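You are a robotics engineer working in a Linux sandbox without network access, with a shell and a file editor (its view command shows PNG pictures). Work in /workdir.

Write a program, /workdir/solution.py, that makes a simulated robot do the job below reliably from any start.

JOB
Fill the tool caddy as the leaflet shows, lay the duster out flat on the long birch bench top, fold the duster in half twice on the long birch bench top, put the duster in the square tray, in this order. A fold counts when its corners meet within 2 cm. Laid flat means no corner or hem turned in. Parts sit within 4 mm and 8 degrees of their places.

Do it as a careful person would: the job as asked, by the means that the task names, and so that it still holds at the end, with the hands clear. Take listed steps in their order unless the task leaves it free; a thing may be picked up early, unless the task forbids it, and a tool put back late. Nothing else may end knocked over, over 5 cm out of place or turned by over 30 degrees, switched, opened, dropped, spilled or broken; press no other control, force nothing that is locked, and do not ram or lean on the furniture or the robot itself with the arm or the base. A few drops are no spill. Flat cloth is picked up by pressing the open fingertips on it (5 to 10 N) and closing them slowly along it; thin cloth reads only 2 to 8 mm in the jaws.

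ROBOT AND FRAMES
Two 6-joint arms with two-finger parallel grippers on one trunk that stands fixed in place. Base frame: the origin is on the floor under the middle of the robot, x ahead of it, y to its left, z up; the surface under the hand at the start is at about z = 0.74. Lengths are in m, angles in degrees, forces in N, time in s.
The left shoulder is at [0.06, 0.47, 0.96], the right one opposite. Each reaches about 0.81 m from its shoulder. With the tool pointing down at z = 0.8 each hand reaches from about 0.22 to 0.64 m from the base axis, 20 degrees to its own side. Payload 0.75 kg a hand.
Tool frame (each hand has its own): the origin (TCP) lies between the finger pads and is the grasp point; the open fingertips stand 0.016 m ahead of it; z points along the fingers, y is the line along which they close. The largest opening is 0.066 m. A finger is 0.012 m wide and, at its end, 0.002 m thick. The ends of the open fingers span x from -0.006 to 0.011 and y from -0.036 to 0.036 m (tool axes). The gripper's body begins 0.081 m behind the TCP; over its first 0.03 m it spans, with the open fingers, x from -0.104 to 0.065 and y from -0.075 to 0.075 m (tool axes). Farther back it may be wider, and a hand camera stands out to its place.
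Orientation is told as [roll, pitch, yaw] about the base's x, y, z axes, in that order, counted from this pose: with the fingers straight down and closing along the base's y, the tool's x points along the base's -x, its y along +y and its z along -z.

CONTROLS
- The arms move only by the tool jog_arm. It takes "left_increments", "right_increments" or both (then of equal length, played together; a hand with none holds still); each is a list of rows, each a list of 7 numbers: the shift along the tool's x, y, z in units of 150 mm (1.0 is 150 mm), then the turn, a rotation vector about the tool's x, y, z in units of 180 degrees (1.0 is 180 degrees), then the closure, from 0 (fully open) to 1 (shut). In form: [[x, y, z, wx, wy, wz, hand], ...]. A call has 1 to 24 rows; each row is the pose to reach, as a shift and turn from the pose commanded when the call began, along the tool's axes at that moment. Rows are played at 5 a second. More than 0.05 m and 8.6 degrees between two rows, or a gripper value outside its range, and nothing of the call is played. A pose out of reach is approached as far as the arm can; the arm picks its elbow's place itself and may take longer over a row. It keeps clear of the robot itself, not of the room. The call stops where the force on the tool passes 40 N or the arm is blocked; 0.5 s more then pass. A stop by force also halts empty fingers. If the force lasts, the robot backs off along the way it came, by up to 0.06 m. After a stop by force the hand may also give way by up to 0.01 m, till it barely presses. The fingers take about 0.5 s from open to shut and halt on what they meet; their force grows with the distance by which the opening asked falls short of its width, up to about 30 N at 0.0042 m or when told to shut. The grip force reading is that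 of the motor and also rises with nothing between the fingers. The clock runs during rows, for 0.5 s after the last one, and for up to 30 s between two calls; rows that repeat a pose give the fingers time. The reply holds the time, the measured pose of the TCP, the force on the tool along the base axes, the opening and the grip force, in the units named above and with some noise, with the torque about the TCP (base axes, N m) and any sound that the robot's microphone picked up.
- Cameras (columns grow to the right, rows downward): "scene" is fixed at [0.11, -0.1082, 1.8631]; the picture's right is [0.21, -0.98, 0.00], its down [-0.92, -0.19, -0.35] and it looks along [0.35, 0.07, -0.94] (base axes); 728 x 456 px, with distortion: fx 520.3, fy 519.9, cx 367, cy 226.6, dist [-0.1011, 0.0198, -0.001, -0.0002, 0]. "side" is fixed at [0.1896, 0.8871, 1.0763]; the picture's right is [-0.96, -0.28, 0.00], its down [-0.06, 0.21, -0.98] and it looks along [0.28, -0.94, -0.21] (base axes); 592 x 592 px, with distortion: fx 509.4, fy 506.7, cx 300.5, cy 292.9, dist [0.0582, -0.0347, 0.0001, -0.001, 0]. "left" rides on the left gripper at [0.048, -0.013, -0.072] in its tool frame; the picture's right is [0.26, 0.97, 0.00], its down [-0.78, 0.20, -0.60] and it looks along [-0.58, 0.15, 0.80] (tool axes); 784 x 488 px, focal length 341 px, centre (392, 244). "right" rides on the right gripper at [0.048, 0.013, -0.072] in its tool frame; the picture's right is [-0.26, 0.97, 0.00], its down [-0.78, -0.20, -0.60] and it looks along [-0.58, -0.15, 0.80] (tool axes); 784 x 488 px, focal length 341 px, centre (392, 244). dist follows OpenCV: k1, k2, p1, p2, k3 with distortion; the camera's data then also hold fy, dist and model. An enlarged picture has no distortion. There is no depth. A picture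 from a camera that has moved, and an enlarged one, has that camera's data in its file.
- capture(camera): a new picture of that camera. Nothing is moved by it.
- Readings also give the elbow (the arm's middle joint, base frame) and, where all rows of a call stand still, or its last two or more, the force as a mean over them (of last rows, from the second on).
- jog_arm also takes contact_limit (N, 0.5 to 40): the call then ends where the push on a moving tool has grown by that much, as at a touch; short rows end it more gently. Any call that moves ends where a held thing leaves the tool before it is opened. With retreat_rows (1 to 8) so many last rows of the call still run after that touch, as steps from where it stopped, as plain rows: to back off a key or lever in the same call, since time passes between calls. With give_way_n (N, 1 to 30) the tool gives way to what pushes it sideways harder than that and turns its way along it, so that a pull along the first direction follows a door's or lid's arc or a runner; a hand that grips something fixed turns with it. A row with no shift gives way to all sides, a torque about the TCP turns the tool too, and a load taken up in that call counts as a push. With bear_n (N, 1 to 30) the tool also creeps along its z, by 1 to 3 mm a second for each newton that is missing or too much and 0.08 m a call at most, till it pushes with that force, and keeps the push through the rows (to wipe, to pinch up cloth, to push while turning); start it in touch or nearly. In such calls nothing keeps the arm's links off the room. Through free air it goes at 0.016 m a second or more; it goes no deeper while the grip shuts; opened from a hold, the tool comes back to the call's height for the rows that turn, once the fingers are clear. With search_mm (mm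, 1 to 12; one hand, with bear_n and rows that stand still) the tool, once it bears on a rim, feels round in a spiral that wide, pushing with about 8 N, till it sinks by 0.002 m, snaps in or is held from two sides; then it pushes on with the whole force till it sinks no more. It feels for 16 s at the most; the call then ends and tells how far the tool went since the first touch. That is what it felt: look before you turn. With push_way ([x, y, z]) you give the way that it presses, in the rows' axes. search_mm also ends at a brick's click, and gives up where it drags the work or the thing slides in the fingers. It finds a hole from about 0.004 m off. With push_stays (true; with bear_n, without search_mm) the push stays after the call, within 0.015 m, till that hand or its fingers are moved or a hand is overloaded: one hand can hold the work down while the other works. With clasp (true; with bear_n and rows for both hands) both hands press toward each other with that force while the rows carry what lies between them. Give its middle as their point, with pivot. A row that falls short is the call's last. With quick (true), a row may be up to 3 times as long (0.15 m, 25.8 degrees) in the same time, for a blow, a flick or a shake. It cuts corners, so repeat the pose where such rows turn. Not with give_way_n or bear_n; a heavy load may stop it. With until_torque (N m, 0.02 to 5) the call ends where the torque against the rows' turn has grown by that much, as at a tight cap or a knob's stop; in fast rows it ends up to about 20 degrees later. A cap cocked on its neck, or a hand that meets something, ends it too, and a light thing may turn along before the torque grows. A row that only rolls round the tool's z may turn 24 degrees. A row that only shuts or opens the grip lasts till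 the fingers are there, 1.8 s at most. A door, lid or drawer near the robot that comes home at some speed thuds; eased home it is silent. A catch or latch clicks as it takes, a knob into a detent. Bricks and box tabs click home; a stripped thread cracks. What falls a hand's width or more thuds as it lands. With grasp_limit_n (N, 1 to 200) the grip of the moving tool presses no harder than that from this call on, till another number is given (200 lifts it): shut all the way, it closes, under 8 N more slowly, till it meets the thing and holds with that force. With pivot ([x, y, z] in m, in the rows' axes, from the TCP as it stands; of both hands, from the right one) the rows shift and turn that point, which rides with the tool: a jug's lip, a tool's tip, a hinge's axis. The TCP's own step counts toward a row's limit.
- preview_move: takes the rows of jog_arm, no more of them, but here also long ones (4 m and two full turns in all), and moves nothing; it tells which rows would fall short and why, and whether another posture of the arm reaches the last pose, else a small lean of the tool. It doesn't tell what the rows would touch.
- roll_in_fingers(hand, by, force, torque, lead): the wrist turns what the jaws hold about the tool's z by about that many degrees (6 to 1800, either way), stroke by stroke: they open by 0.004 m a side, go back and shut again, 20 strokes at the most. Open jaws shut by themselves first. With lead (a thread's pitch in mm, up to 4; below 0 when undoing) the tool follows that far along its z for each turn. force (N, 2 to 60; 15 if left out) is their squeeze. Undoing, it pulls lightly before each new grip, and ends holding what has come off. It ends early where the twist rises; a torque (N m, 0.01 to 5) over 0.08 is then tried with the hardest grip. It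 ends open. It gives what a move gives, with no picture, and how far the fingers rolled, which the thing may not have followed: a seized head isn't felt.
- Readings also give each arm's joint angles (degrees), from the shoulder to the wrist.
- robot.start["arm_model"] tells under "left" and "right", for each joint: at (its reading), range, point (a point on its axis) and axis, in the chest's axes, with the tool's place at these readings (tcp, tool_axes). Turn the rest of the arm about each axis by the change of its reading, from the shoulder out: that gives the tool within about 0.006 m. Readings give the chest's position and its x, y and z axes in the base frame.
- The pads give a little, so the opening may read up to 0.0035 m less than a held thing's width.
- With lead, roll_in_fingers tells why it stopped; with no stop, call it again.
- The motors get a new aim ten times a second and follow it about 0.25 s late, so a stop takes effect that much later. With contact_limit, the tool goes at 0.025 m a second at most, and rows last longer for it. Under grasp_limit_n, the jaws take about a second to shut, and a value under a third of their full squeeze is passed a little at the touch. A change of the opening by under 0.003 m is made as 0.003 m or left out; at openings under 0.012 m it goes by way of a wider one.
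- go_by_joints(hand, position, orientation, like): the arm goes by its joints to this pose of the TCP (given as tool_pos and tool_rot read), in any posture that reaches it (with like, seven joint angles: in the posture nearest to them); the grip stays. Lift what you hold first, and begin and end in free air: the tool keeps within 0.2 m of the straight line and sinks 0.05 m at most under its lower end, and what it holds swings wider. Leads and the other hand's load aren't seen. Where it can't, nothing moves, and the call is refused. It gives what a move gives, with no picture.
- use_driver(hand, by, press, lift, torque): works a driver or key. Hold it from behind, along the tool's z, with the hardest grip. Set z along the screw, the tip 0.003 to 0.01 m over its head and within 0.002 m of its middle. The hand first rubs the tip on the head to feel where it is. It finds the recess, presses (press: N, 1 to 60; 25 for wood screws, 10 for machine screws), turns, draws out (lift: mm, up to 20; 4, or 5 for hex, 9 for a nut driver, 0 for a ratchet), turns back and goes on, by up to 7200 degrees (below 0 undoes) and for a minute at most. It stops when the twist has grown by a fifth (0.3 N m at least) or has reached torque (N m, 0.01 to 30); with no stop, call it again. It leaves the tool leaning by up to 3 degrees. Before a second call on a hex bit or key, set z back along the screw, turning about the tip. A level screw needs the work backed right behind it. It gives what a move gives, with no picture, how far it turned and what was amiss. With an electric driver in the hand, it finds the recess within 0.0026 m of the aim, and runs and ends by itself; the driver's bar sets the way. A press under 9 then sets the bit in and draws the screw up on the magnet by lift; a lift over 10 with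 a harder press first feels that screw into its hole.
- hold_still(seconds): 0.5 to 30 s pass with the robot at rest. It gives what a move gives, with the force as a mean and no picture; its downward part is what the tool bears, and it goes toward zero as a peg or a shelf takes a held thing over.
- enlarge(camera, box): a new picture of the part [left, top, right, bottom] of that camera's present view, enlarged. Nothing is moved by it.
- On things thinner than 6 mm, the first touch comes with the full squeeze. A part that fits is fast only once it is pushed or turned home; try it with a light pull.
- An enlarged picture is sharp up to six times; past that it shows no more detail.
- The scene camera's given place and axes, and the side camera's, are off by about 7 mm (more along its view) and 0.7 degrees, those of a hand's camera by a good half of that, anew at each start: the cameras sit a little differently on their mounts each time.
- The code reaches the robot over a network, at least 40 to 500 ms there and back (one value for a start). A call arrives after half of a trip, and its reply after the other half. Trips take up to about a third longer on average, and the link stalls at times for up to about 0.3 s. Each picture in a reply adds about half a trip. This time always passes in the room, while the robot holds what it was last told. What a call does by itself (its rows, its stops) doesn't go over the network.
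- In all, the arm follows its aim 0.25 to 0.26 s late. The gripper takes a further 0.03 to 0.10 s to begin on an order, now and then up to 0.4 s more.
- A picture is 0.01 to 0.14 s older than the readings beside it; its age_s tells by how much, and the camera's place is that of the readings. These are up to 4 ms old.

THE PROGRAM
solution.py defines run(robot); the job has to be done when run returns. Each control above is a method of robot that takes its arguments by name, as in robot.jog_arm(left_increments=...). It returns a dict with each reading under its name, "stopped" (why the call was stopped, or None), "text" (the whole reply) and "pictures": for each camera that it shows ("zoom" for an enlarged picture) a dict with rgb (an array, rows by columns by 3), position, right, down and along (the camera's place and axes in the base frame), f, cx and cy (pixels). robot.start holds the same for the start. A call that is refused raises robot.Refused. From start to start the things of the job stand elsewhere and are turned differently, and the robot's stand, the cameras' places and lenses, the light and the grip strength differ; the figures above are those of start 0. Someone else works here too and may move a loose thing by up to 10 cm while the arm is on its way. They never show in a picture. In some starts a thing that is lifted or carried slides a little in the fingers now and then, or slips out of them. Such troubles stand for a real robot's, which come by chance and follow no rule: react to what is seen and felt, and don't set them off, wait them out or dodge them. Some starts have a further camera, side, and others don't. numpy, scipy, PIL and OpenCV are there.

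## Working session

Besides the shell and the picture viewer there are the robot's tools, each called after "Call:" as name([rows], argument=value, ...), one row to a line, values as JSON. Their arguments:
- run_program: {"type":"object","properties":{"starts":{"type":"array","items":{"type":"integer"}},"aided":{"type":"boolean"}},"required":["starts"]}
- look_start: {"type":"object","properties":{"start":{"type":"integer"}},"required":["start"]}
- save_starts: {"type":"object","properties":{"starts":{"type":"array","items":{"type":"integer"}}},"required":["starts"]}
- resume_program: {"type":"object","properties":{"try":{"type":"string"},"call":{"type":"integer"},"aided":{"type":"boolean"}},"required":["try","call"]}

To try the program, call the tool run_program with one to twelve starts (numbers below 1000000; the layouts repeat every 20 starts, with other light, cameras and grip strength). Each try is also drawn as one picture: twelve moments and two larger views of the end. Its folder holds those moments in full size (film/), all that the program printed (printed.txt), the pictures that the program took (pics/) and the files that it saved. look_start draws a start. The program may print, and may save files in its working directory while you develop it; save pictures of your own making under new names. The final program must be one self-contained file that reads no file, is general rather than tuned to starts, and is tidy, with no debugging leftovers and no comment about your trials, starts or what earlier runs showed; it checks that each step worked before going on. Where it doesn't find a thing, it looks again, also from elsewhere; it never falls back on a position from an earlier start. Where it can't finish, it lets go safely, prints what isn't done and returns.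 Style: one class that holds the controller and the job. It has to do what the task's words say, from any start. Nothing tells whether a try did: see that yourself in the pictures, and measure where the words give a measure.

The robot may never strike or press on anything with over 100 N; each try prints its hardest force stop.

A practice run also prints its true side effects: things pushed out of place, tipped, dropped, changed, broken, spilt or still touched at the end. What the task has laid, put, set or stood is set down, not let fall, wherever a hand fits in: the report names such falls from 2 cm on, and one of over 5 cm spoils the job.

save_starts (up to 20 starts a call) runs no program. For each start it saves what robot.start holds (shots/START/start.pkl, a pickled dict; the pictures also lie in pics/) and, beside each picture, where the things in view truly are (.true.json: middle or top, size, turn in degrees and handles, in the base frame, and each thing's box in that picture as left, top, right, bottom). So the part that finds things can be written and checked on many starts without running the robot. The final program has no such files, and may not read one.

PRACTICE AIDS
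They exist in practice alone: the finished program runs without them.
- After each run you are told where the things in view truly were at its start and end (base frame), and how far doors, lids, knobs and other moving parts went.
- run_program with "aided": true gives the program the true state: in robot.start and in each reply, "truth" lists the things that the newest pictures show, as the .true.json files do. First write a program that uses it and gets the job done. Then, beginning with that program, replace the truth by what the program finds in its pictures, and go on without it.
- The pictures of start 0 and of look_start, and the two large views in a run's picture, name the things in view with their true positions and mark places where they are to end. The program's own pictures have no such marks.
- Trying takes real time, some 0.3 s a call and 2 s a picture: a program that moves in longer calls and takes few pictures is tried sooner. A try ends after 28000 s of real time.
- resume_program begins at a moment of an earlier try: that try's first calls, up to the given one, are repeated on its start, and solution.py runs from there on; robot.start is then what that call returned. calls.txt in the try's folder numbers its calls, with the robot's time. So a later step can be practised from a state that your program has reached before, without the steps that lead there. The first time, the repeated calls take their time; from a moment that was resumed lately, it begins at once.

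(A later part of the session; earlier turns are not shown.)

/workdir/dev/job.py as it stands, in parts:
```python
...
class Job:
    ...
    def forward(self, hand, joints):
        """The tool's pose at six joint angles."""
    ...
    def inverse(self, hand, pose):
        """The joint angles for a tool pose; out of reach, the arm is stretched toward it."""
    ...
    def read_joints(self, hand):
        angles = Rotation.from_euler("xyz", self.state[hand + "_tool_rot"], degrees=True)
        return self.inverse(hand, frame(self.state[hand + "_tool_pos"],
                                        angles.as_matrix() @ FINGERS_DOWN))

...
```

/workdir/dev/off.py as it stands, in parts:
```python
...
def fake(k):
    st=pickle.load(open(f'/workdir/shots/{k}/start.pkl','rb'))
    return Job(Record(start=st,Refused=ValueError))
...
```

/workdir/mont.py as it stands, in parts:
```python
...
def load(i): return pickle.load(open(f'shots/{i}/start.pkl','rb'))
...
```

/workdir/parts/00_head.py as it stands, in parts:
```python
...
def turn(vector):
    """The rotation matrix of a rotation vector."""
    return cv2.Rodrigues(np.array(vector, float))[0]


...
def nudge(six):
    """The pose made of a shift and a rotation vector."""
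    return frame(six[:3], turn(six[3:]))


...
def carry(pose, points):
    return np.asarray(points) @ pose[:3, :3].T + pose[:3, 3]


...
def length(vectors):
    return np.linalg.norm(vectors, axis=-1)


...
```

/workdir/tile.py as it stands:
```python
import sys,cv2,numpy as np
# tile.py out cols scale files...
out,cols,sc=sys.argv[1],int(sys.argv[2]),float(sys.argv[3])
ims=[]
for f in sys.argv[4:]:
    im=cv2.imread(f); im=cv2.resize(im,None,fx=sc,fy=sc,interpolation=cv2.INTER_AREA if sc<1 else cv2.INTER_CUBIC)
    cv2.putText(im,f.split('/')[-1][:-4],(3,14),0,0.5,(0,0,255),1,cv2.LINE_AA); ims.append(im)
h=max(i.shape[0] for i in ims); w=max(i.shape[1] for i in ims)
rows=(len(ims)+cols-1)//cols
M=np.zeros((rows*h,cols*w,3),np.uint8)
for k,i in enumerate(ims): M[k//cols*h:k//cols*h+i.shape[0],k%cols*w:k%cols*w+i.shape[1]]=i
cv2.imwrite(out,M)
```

Call:
run_program(starts=[0,7,9], aided=true)

```text
start 0: the program ran to its end; ended at 193 s after 98 calls; force stops 0; side effects: none; picture: runs/010_start0/film.png
truly, at the start (base frame, m): parts tube middle [0.394, 0.044, 0.783], turned 16.0 degrees; parts tube middle [0.456, 0.061, 0.783], turned 40.0 degrees; parts tube middle [0.456, 0.205, 0.783], turned 17.0 degrees; parts tube middle [0.387, 0.169, 0.783], turned -112.0 degrees; gear oil dropper middle [0.342, 0.16, 0.789], turned -168.0 degrees; round pin punch middle [0.43, 0.13, 0.791], turned -90.0 degrees; duster middle [0.494, -0.188, 0.756], its own corners [[0.578, -0.139, 0.741], [0.59, -0.223, 0.748], [0.405, -0.196, 0.741], [0.432, -0.128, 0.741]], 27% lying open; long birch bench top top [0.67, -0.16, 0.74], turned -90.0 degrees; square tray top [0.413, -0.469, 0.744], turned -93.0 degrees; tool caddy middle [0.535,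 0.13, 0.766], turned -90.0 degrees; caddy board middle [0.45, 0.13, 0.744], turned -90.0 degrees
truly, at the end (base frame, m): parts tube middle [0.394, 0.044, 0.783], turned 16.0 degrees; parts tube middle [0.456, 0.061, 0.783], turned 40.0 degrees; parts tube middle [0.456, 0.205, 0.783], turned 17.0 degrees; parts tube middle [0.387, 0.169, 0.783], turned -112.0 degrees; gear oil dropper middle [0.342, 0.16, 0.789], turned -168.0 degrees; round pin punch middle [0.43, 0.13, 0.791], turned -90.0 degrees; duster middle [0.341, -0.174, 0.745], its own corners [[0.235, -0.071, 0.685], [0.312, -0.315, 0.743], [0.46, -0.22, 0.751], [0.444, -0.039, 0.741]], 57% lying open; long birch bench top top [0.67, -0.16, 0.74], turned -90.0 degrees; square tray top [0.413, -0.469, 0.744], turned -93.0 degrees

start 7: the program ran to its end; ended at 194 s after 112 calls; force stops 0; side effects: duster is still touched; picture: runs/010_start7/film.png
truly, at the start (base frame, m): parts tube middle [0.443, 0.181, 0.783], turned -153.0 degrees; parts tube middle [0.352, 0.246, 0.783], turned -158.0 degrees; parts tube middle [0.395, 0.219, 0.783], turned -91.0 degrees; parts tube middle [0.331, 0.319, 0.783], turned -7.0 degrees; gear oil dropper middle [0.426, 0.307, 0.789], turned 170.0 degrees; round pin punch middle [0.43, 0.23, 0.791], turned -90.0 degrees; duster middle [0.395, -0.046, 0.755], its own corners [[0.454, 0.007, 0.741], [0.491, -0.063, 0.749], [0.304, -0.065, 0.741], [0.346, 0.037, 0.741]], 27% lying open; long birch bench top top [0.67, -0.06, 0.74], turned -90.0 degrees; square tray top [0.403, -0.341, 0.744], turned -84.0 degrees; caddy board middle [0.45, 0.23, 0.744], turned -90.0 degrees; tool caddy middle [0.535, 0.23, 0.766], turned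 -90.0 degrees; square tray middle [0.403, -0.341, 0.752], turned -84.0 degrees
truly, at the end (base frame, m): parts tube middle [0.443, 0.181, 0.783], turned -153.0 degrees; parts tube middle [0.352, 0.246, 0.783], turned -158.0 degrees; parts tube middle [0.395, 0.219, 0.783], turned -91.0 degrees; parts tube middle [0.331, 0.319, 0.783], turned -7.0 degrees; gear oil dropper middle [0.426, 0.307, 0.789], turned 170.0 degrees; round pin punch middle [0.43, 0.23, 0.791], turned -90.0 degrees; duster middle [0.33, 0.005, 0.758], its own corners [[0.365, 0.051, 0.76], [0.419, 0.068, 0.756], [0.273, -0.041, 0.741], [0.253, 0.063, 0.741]], 28% lying open; long birch bench top top [0.67, -0.06, 0.74], turned -90.0 degrees; square tray top [0.403, -0.341, 0.744], turned -84.0 degrees; caddy board middle [0.45, 0.23, 0.744], turned -90.0 degrees; tool caddy middle [0.535, 0.23, 0.766], turned -90.0 degrees; square tray middle [0.403, -0.341, 0.752], turned -84.0 degrees
EXC RuntimeError('no pinch')

start 9: the program ran to its end; ended at 49 s after 50 calls; force stops 0; side effects: none; picture: runs/010_start9/film.png
truly, at the start (base frame, m): parts tube middle [0.403, 0.04, 0.783], turned 117.0 degrees; parts tube middle [0.352, -0.028, 0.783], turned 76.0 degrees; parts tube middle [0.428, 0.165, 0.783], turned -90.0 degrees; parts tube middle [0.362, 0.103, 0.783], turned -80.0 degrees; gear oil dropper middle [0.345, 0.16, 0.789], turned -90.0 degrees; round pin punch middle [0.43, 0.08, 0.791], turned -90.0 degrees; duster middle [0.467, -0.222, 0.756], its own corners [[0.545, -0.196, 0.741], [0.555, -0.277, 0.752], [0.388, -0.206, 0.741], [0.409, -0.164, 0.742]], 24% lying open; long birch bench top top [0.67, -0.21, 0.74], turned -90.0 degrees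; square tray top [0.421, -0.509, 0.744], turned -84.0 degrees; caddy board middle [0.45, 0.08, 0.744], turned -90.0 degrees; tool caddy middle [0.535, 0.08, 0.766], turned -90.0 degrees
truly, at the end (base frame, m): parts tube middle [0.403, 0.04, 0.783], turned 117.0 degrees; parts tube middle [0.352, -0.028, 0.783], turned 76.0 degrees; parts tube middle [0.428, 0.165, 0.783], turned -90.0 degrees; parts tube middle [0.362, 0.103, 0.783], turned -80.0 degrees; gear oil dropper middle [0.345, 0.16, 0.789], turned -90.0 degrees; round pin punch middle [0.43, 0.08, 0.791], turned -90.0 degrees; duster middle [0.467, -0.222, 0.756], its own corners [[0.545, -0.196, 0.741], [0.555, -0.277, 0.752], [0.388, -0.206, 0.741], [0.409, -0.164, 0.742]], 24% lying open; long birch bench top top [0.67, -0.21, 0.74], turned -90.0 degrees; square tray top [0.421, -0.509, 0.744], turned -84.0 degrees; caddy board middle [0.45, 0.08, 0.744], turned -90.0 degrees; tool caddy middle [0.535, 0.08, 0.766], turned -90.0 degrees
EXC RuntimeError("the right hand's camera did not see the caddy")
```

```bash
cd /workdir && for k in 0 7 9; do grep -v -e MARK -e ' cal ' runs/010_start$k/out.txt; done; python tile.py v/a.png 6 0.6 runs/010_start{0,7,9}/s[0-9]*.png
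```

```text
[35 60s 49r] heap open 0.27 top 0.801 [[577, -139, 741], [589, -223, 748], [404, -197, 741], [431, -129, 741]] [0.066, 0.066]
[43 82s 84r] pinched 1 [ 571.9 -217.1  741. ] right [ 572.1 -216.6  754.6] F [5.6, 3.1, -4.4] w 0.0018 8.4 None
[49 96s 104r] moved open 0.26 top 0.789 [[560, -245, 741], [389, -282, 751], [383, -186, 741], [436, -133, 741]] [0.066, 0.0348]
[58 115s 128r] pinched 0 [ 542.3 -241.8  741. ] right [ 538.8 -241.8  758.4] F [2.0, 0.4, -4.3] w 0.0018 29.7 None
[63 128s 150r] moved open 0.23 top 0.796 [[347, -37, 762], [406, -223, 749], [326, -162, 741], [362, -65, 741]] [0.066, 0.0348]
[73 153s 188r] pinched 0 [350.4 -54.8 741. ] left [348.2 -51.9 750.1] F [1.0, -2.0, -4.5] w 0.0018 30.2 None
[81 169s 233r] pinched 1 [ 395.7 -199.4  741. ] right [ 394.8 -201.2  765.7] F [2.0, 1.9, -4.8] w 0.0018 30.0 None
[84 173s 248r] hang open 0.27 top 1.09 [[332, -43, 986], [426, -259, 1077], [467, -146, 987], [455, -47, 1039]] [0.0018, 0.0018]
[85 174s 251r]  left [ 413.9  -48.6 1058.2] F [10.5, -20.6, 5.2] w 0.0018 30.3 None
[85 174s 251r]  right [ 421.2 -262.  1059.8] F [9.8, 10.6, 5.2] w 0.0018 30.1 None
[86 174s 252r] stretch open 0.29 top 1.089 [[323, -54, 987], [425, -264, 1078], [466, -148, 992], [445, -44, 1033]] [0.0018, 0.0018]
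[87 175s 255r]  left [ 406.5  -44.8 1059.4] F [2.9, -16.6, -3.8] w 0.002 29.9 None
[87 175s 255r]  right [ 416.2 -262.7 1060.2] F [9.9, 20.2, 2.7] w 0.0018 29.7 None
[88 175s 256r] stretch open 0.28 top 1.088 [[320, -58, 986], [420, -264, 1078], [458, -147, 993], [436, -40, 1033]] [0.002, 0.0018]
[98 193s 303r] laid open 0.57 top 0.77 [[233, -72, 685], [311, -316, 743], [459, -221, 751], [442, -40, 741]] [0.0352, 0.0352]
[40 67s 56r] heap open 0.27 top 0.792 [[459, 0, 741], [495, -71, 749], [308, -70, 741], [352, 31, 741]] [0.066, 0.066]
[47 87s 83r] pinched 1 [477.7 -67.2 741. ] right [475.4 -67.  754. ] F [0.8, 0.1, -4.3] w 0.0078 14.7 None
[52 98s 102r] moved open 0.34 top 0.789 [[488, -146, 741], [471, -183, 741], [299, -53, 741], [370, 19, 741]] [0.066, 0.0348]
[61 116s 128r] pinched 0 [ 471.9 -139.6  741. ] right [ 470.1 -142.5  757.9] F [1.5, 0.4, -6.0] w 0.002 33.0 None
[67 130s 153r] moved open 0.32 top 0.786 [[369, 47, 776], [454, 41, 743], [279, -43, 741], [268, 56, 741]] [0.066, 0.035]
[73 144s 176r] pinched 0 [359.5  31.5 741. ] left [360.   34.7 758.4] F [0.2, -0.1, -4.8] w 0.002 33.0 None
[83 156s 201r] pinched 1 [407.9  46.4 741. ] right [348.   -9.2 883.1] F [-3.3, -6.2, -2.8] w 0.0 25.2 None
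[86 160s 212r] missed open 0.28 top 0.792 [[372, 44, 761], [426, 59, 755], [278, -46, 741], [259, 58, 741]] [0.002, 0.0]
[96 171s 239r] pinched 1 [404.3  44.8 741. ] right [350.8  -8.6 881.1] F [-3.2, -2.9, -1.5] w 0.0 26.3 None
[99 176s 251r] missed open 0.28 top 0.794 [[373, 43, 762], [428, 58, 758], [278, -46, 741], [259, 58, 741]] [0.002, 0.0]
[109 190s 287r] pinched 1 [399.5  39.6 741. ] right [345.1 -18.5 878.5] F [-3.6, -7.6, -2.4] w 0.0 25.8 None
[112 194s 300r] missed open 0.28 top 0.79 [[371, 45, 760], [425, 61, 756], [278, -46, 741], [259, 58, 741]] [0.002, 0.0]
[112 194s 300r] Traceback (most recent call last):
  File "/workdir/dev/exp.py", line 32, in go
    try: f(s)
         ~^^^
  File "solution.py", line 10, in main
    s.take('left',0,closing=np.pi/2); s.take('right',1,closing=np.pi/2)
                                      ~~~~~~^^^^^^^^^^^^^^^^^^^^^^^^^^^
  File "/workdir/dev/exp.py", line 67, in take
    raise RuntimeError('no pinch')
RuntimeError: no pinch

[16 27s 23r] STOP stopped in row 23 (left hand): the arm was blocked; the commanded pose is now the measured one
[18 29s 25r] STOP stopped in row 5 (left hand): the arm was blocked; the commanded pose is now the measured one
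[50 49s 48r] Traceback (most recent call last):
  File "/workdir/dev/exp.py", line 32, in go
    try: f(s)
         ~^^^
  File "solution.py", line 4, in main
    s.prep(); c=s.caddy[:3,3]; x0=c[0]-.265+.035; yl=c[1]-.125-.04; yr=yl-.24; ym=(yl+yr)/2
    ~~~~~~^^
  File "/workdir/dev/exp.py", line 38, in prep
    for h in hands: s.calibrate(h); s.park(h)
                    ~~~~~~~~~~~^^^
  File "/workdir/dev/job.py", line 541, in calibrate
    raise RuntimeError(f"the {hand} hand's camera did not see the caddy")
RuntimeError: the right hand's camera did not see the caddy
[ WARN:0@0.070] global loadsave.cpp:275 findDecoder imread_('runs/010_start9/s[0-9]*.png'): can't open/read file: check file path/integrity
Traceback (most recent call last):
  File "/workdir/tile.py", line 6, in <module>
    im=cv2.imread(f); im=cv2.resize(im,None,fx=sc,fy=sc,interpolation=cv2.INTER_AREA if sc<1 else cv2.INTER_CUBIC)
                         ~~~~~~~~~~^^^^^^^^^^^^^^^^^^^^^^^^^^^^^^^^^^^^^^^^^^^^^^^^^^^^^^^^^^^^^^^^^^^^^^^^^^^^^^^
cv2.error: OpenCV(4.12.0) /io/opencv/modules/imgproc/src/resize.cpp:4208: error: (-215:Assertion failed) !ssize.empty() in function 'resize'
```

View /workdir/v/a.png

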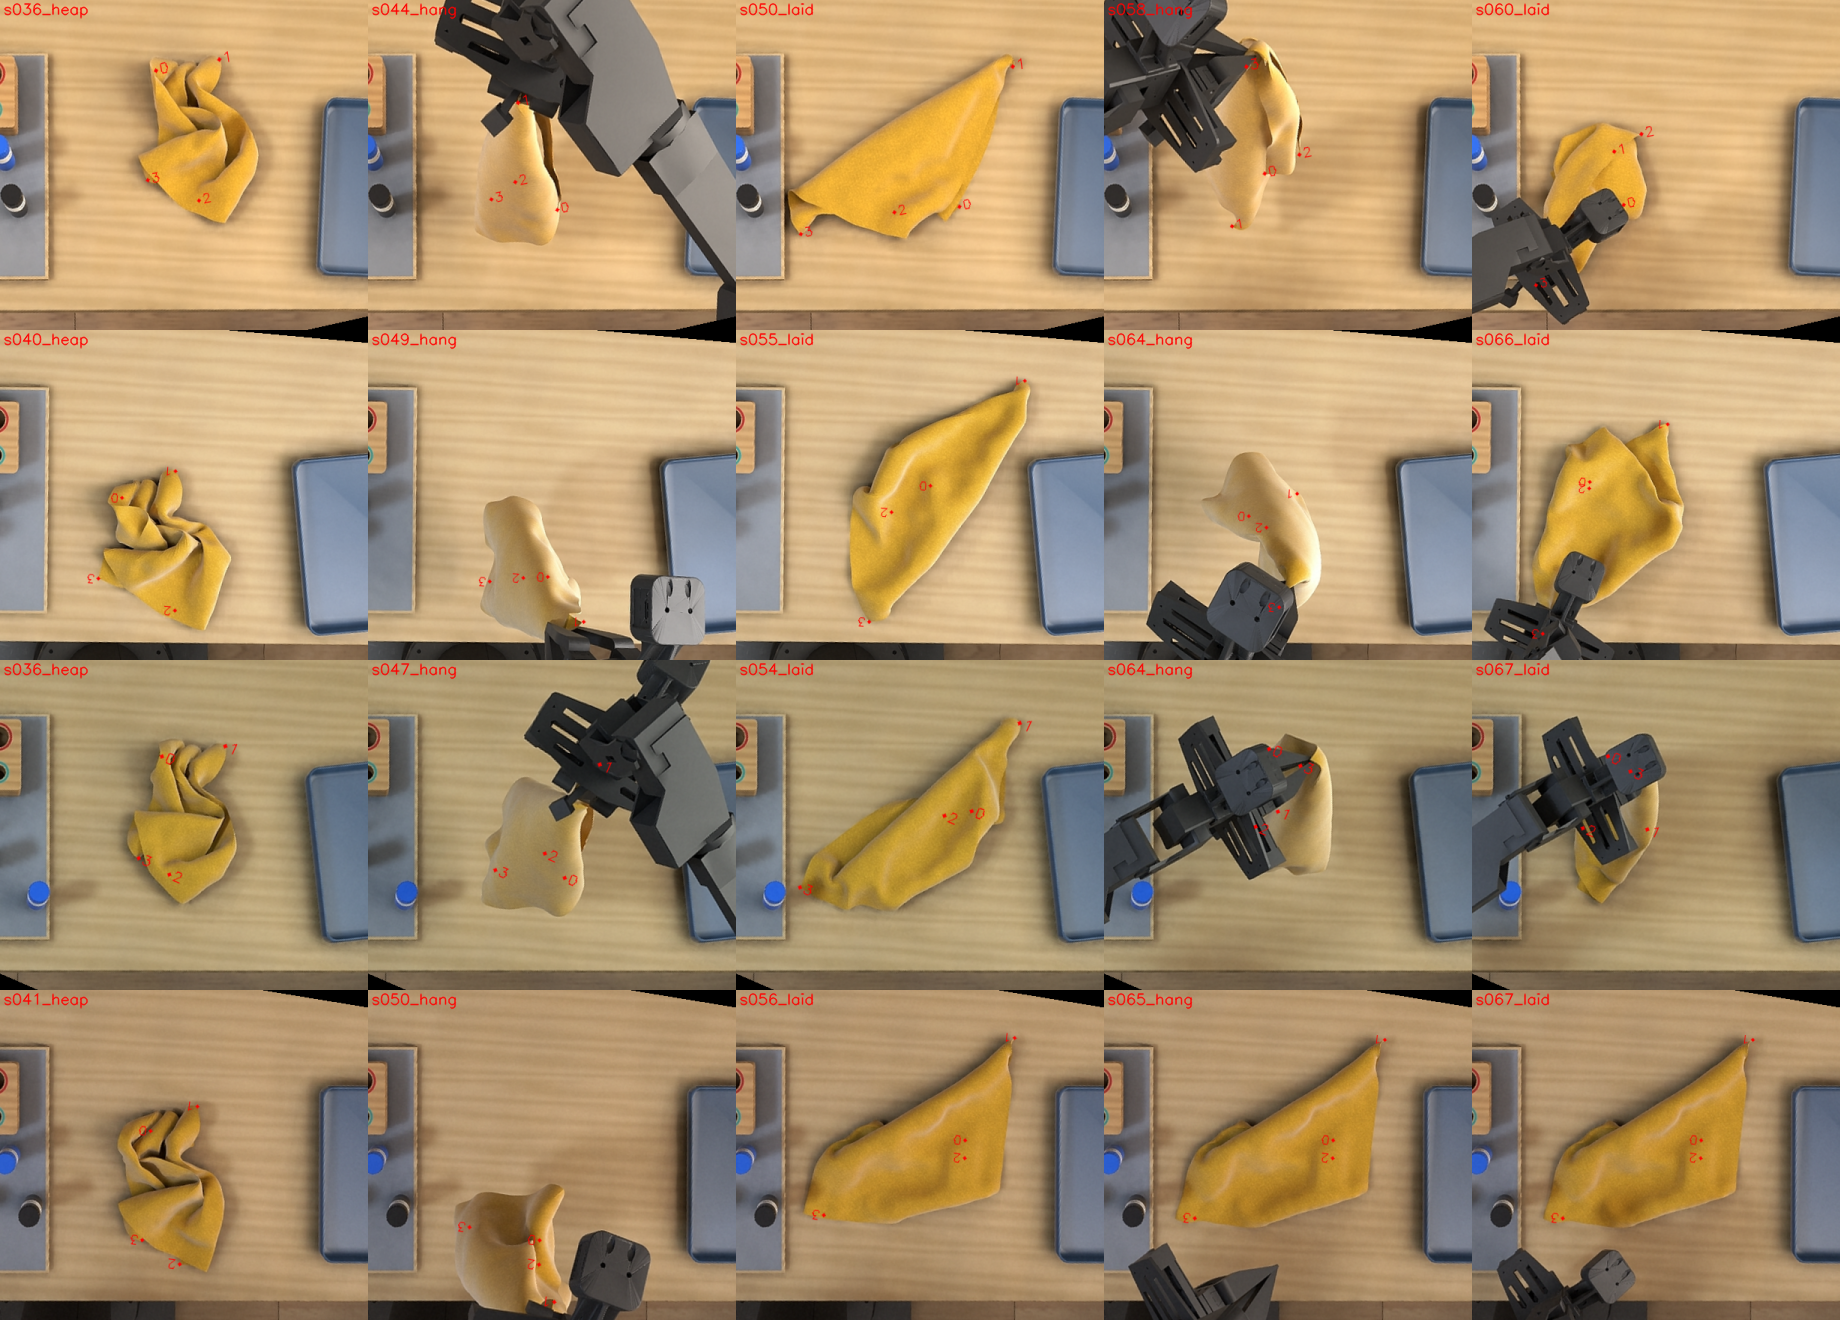

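```bash
cd /workdir && sed -i 's/^ims=\[\]/import os\nif os.path.exists(out): os.remove(out)\nims=[]/; s/^for f in sys.argv\[4:\]:/for f in [f for f in sys.argv[4:] if os.path.exists(f)]:/' tile.py && python tile.py v/a.png 6 0.55 runs/010_start0/s[0-9]*.png; python - <<'EOF'
import pickle
log,_,_=pickle.load(open('runs/010_start9/log.pkl','rb'))
for i,(c,kw,r) in enumerate(log[:22]):
    if c=='jog_arm': print(i,r['left_joint angles'],r['left_wrist_force'],r['left_tool_pos'],r['left_tool_rot'],r['stopped'] and 'STOP')
EOF
```

```text
0 [80.3, -20.2, 0.0, 115.1, -0.5, 85.0, 0.6] [2.4, -6.1, 2.8] [0.1042, 0.2219, 1.0369] [0.5, -0.2, -79.7] None
3 [42.4, 33.6, 0.0, 66.2, -0.2, 66.3, 1.7] [-9.5, 8.0, -1.5] [0.4739, 0.0933, 0.9324] [-0.2, -14.0, -40.6] None
5 [26.4, 22.0, 0.0, 84.3, 16.4, 60.3, -95.6] [9.9, -7.0, -1.0] [0.4892, 0.2017, 0.9443] [14.2, -14.5, -117.3] None
7 [32.4, 43.9, 0.0, 36.3, 6.2, 98.6, -64.2] [-14.6, 9.7, -6.5] [0.5134, 0.1566, 0.987] [-1.5, -6.1, -97.5] None
9 [27.2, 44.6, 0.0, 56.1, 25.2, 76.0, -40.2] [9.1, -5.7, 0.6] [0.5228, 0.1395, 0.8953] [-18.2, -17.3, -59.0] None
11 [51.9, 56.2, 0.0, 33.5, -22.3, 92.1, -27.2] [-11.9, 13.8, 0.1] [0.4754, 0.0634, 0.8943] [19.4, 11.4, -76.6] None
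13 [50.1, 65.4, 0.0, 13.6, -19.8, 105.8, -22.7] [-0.7, 0.4, 1.9] [0.4779, 0.0718, 0.9001] [16.6, 10.9, -66.5] None
15 [54.9, 65.8, 0.0, 10.9, -18.2, 108.7, 78.9] [1.2, -1.8, 2.9] [0.4358, 0.0386, 0.9083] [8.1, -16.5, 28.0] STOP
17 [54.9, 64.9, 0.0, 9.7, -18.3, 118.2, 72.9] [0.9, -0.5, 2.1] [0.4153, 0.06, 0.9272] [16.6, -13.4, 22.9] STOP
18 [54.9, 65.9, 0.0, 9.7, -18.5, 117.6, 72.9] [-1.4, 1.0, -4.9] [0.417, 0.0597, 0.917] [17.2, -13.5, 22.7] None
20 [54.9, 65.9, 0.0, 9.8, -18.5, 117.6, 72.9] [-0.5, 0.3, -4.6] [0.417, 0.0598, 0.9172] [17.2, -13.5, 22.7] None
```

View /workdir/v/a.png

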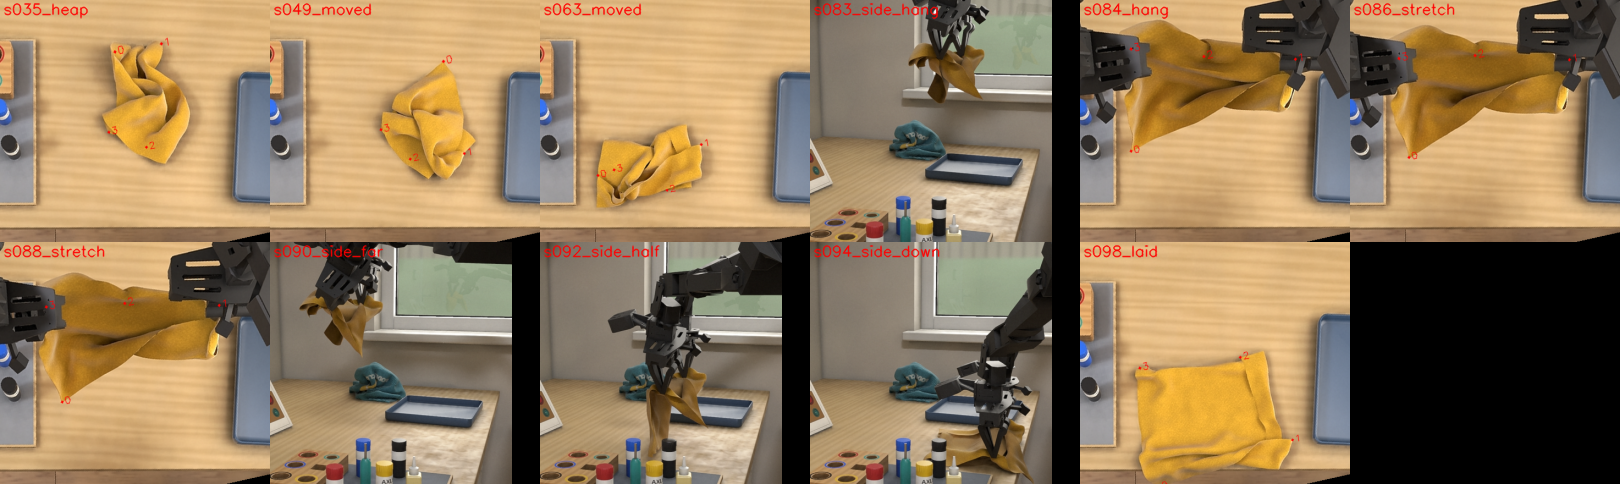

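```bash
cd /workdir && cat > t2.py <<'EOF'
from dev.off import *
np.set_printoptions(precision=2,suppress=True,linewidth=220)
rows=[]
for run in glob.glob('runs/00[79]_*')+glob.glob('runs/010_start[07]'):
    log,views,keep=pickle.load(open(run+'/log.pkl','rb')); j=fake(int(run.split('start')[1])%20)
    for h in HANDS:
        j.state=j.robot.start; cmd=j.forward(h,j.read_joints(h)); qp=j.read_joints(h); out=[]
        for c,kw,r in log[:36]:
            if c!='jog_arm' or h+'_increments' not in kw: continue
            if r['stopped']: break
            j.state=r; R=np.array(kw[h+'_increments']); P=[cmd@nudge(np.r_[x[:3]*.15,x[3:6]*np.pi]) for x in R]; Q=np.array([qp]+[j.inverse(h,p) for p in P]); cmd=P[-1]
            q=j.read_joints(h); L=j.links[h]; T=j.forward(h,q); w=carry(T,-L.hand*UP); F=np.array(r[h+'_wrist_force'])
            out_=turn([0,0,SIDE[h]*q[0]]); e=L.shoulder+out_@turn([0,q[1]+L.crook,0])@UP*L.upper
            tau=[np.cross(w-L.shoulder,F)[2]*SIDE[h],np.cross(w-L.shoulder,F)@out_[:,1],np.cross(w-e,F)@out_[:,1]]
            d=(Q[-1]-Q[max(0,len(Q)-7)])[:3]/DEGREE
            out.append([*tau,*((Q[-1]-q)[:3]/DEGREE),*d,length((w-L.shoulder)[:2])]); qp=Q[-1]
        o=np.array(out)
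        if len(o)>7:
            print(run,h,[np.polyfit(o[:,k],o[:,3+k],1) for k in range(3)],[round(float(np.std(o[:,3+k]-np.polyval(np.polyfit(o[:,k],o[:,3+k],1),o[:,k]))),2) for k in range(3)])
        rows+=out
o=np.array(rows)
for k in range(3):
    for lo,hi in ((0,.35),(.35,.5),(.5,.56),(.56,.62)):
        m=(o[:,9]>lo)&(o[:,9]<hi)
        print(k,lo,[(int((mm:=m&(sg*o[:,6+k]>1.5)).sum()),round(float(o[mm,k].mean()),2),round(float(o[mm,k].std()),2)) for sg in(1,-1) if (m&(sg*o[:,6+k]>1.5)).any()])
EOF
python t2.py
```

```text
runs/007_start8 left [array([-0.24,  0.04]), array([-0.4 , -0.59]), array([-0.25,  0.5 ])] [0.2, 0.5, 0.79]
runs/009_start9 left [array([-0.29, -0.18]), array([-0.46, -0.63]), array([0.17, 0.81])] [0.26, 0.55, 1.02]
runs/009_start9 right [array([-0.05, -0.21]), array([-0.28, -0.09]), array([-0.18, -0.23])] [0.17, 0.28, 0.27]
runs/009_start7 left [array([-0.54,  0.03]), array([-0.26, -0.34]), array([-0.53,  0.28])] [0.17, 0.36, 0.71]
runs/009_start7 right [array([-0.11, -0.  ]), array([-0.41,  0.13]), array([-0.5 , -0.55])] [0.14, 0.39, 0.57]
runs/009_start0 left [array([-0.25, -0.23]), array([ 0.02, -0.78]), array([-0.63,  0.66])] [0.19, 0.62, 1.37]
runs/009_start0 right [array([-0.49, -0.14]), array([-0.28, -0.24]), array([-0.14,  0.14])] [0.22, 0.46, 0.55]
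runs/009_start15 left [array([-0.27, -0.16]), array([-0.13, -0.46]), array([-0.45,  0.65])] [0.17, 0.62, 0.99]
runs/009_start15 right [array([-0.11,  0.04]), array([-0.53, -0.29]), array([-0.21,  0.47])] [0.13, 0.64, 1.28]
runs/007_start15 left [array([-0.48, -0.16]), array([-0.36, -0.35]), array([-0.42,  0.39])] [0.26, 0.52, 0.71]
runs/007_start0 left [array([-0.48,  0.01]), array([-0.42, -0.47]), array([-0.47,  0.27])] [0.23, 0.42, 0.57]
runs/007_start7 left [array([-0.84, -0.05]), array([-0.3 , -0.32]), array([-0.46,  0.24])] [0.25, 0.33, 0.57]
runs/010_start7 left [array([-0.7 , -0.05]), array([-0.19, -0.4 ]), array([-0.31,  0.39])] [0.16, 0.41, 0.93]
runs/010_start7 right [array([-0.01, -0.03]), array([-0.37, -0.  ]), array([-0.38, -0.24])] [0.1, 0.42, 0.4]
runs/010_start0 left [array([-0.19, -0.26]), array([-0.32, -0.5 ]), array([0.34, 0.49])] [0.23, 0.53, 0.85]
runs/010_start0 right [array([-0.28, -0.13]), array([-0.29, -0.21]), array([-0.31,  0.11])] [0.24, 0.38, 0.35]
0 0 [(41, -0.15, 0.19), (3, 0.35, 0.08)]
0 0.35 [(12, -0.44, 0.25), (23, 0.19, 0.28)]
0 0.5 [(16, -0.28, 0.3), (27, 0.11, 0.24)]
0 0.56 [(23, -0.22, 0.39), (16, 0.21, 0.41)]
1 0 [(2, -1.0, 0.37), (34, 1.08, 0.22)]
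1 0.35 [(10, -1.21, 0.37), (23, 1.96, 0.31)]
1 0.5 [(29, -1.39, 0.36), (14, 1.98, 1.14)]
1 0.56 [(35, -1.29, 0.53), (5, 2.76, 0.34)]
2 0 [(36, -0.79, 0.4), (1, 1.22, 0.0)]
2 0.35 [(25, -0.69, 0.49), (10, 1.13, 0.26)]
2 0.5 [(15, -0.54, 0.57), (29, 0.86, 0.35)]
2 0.56 [(7, 0.13, 0.41), (34, 0.0, 0.53)]
```

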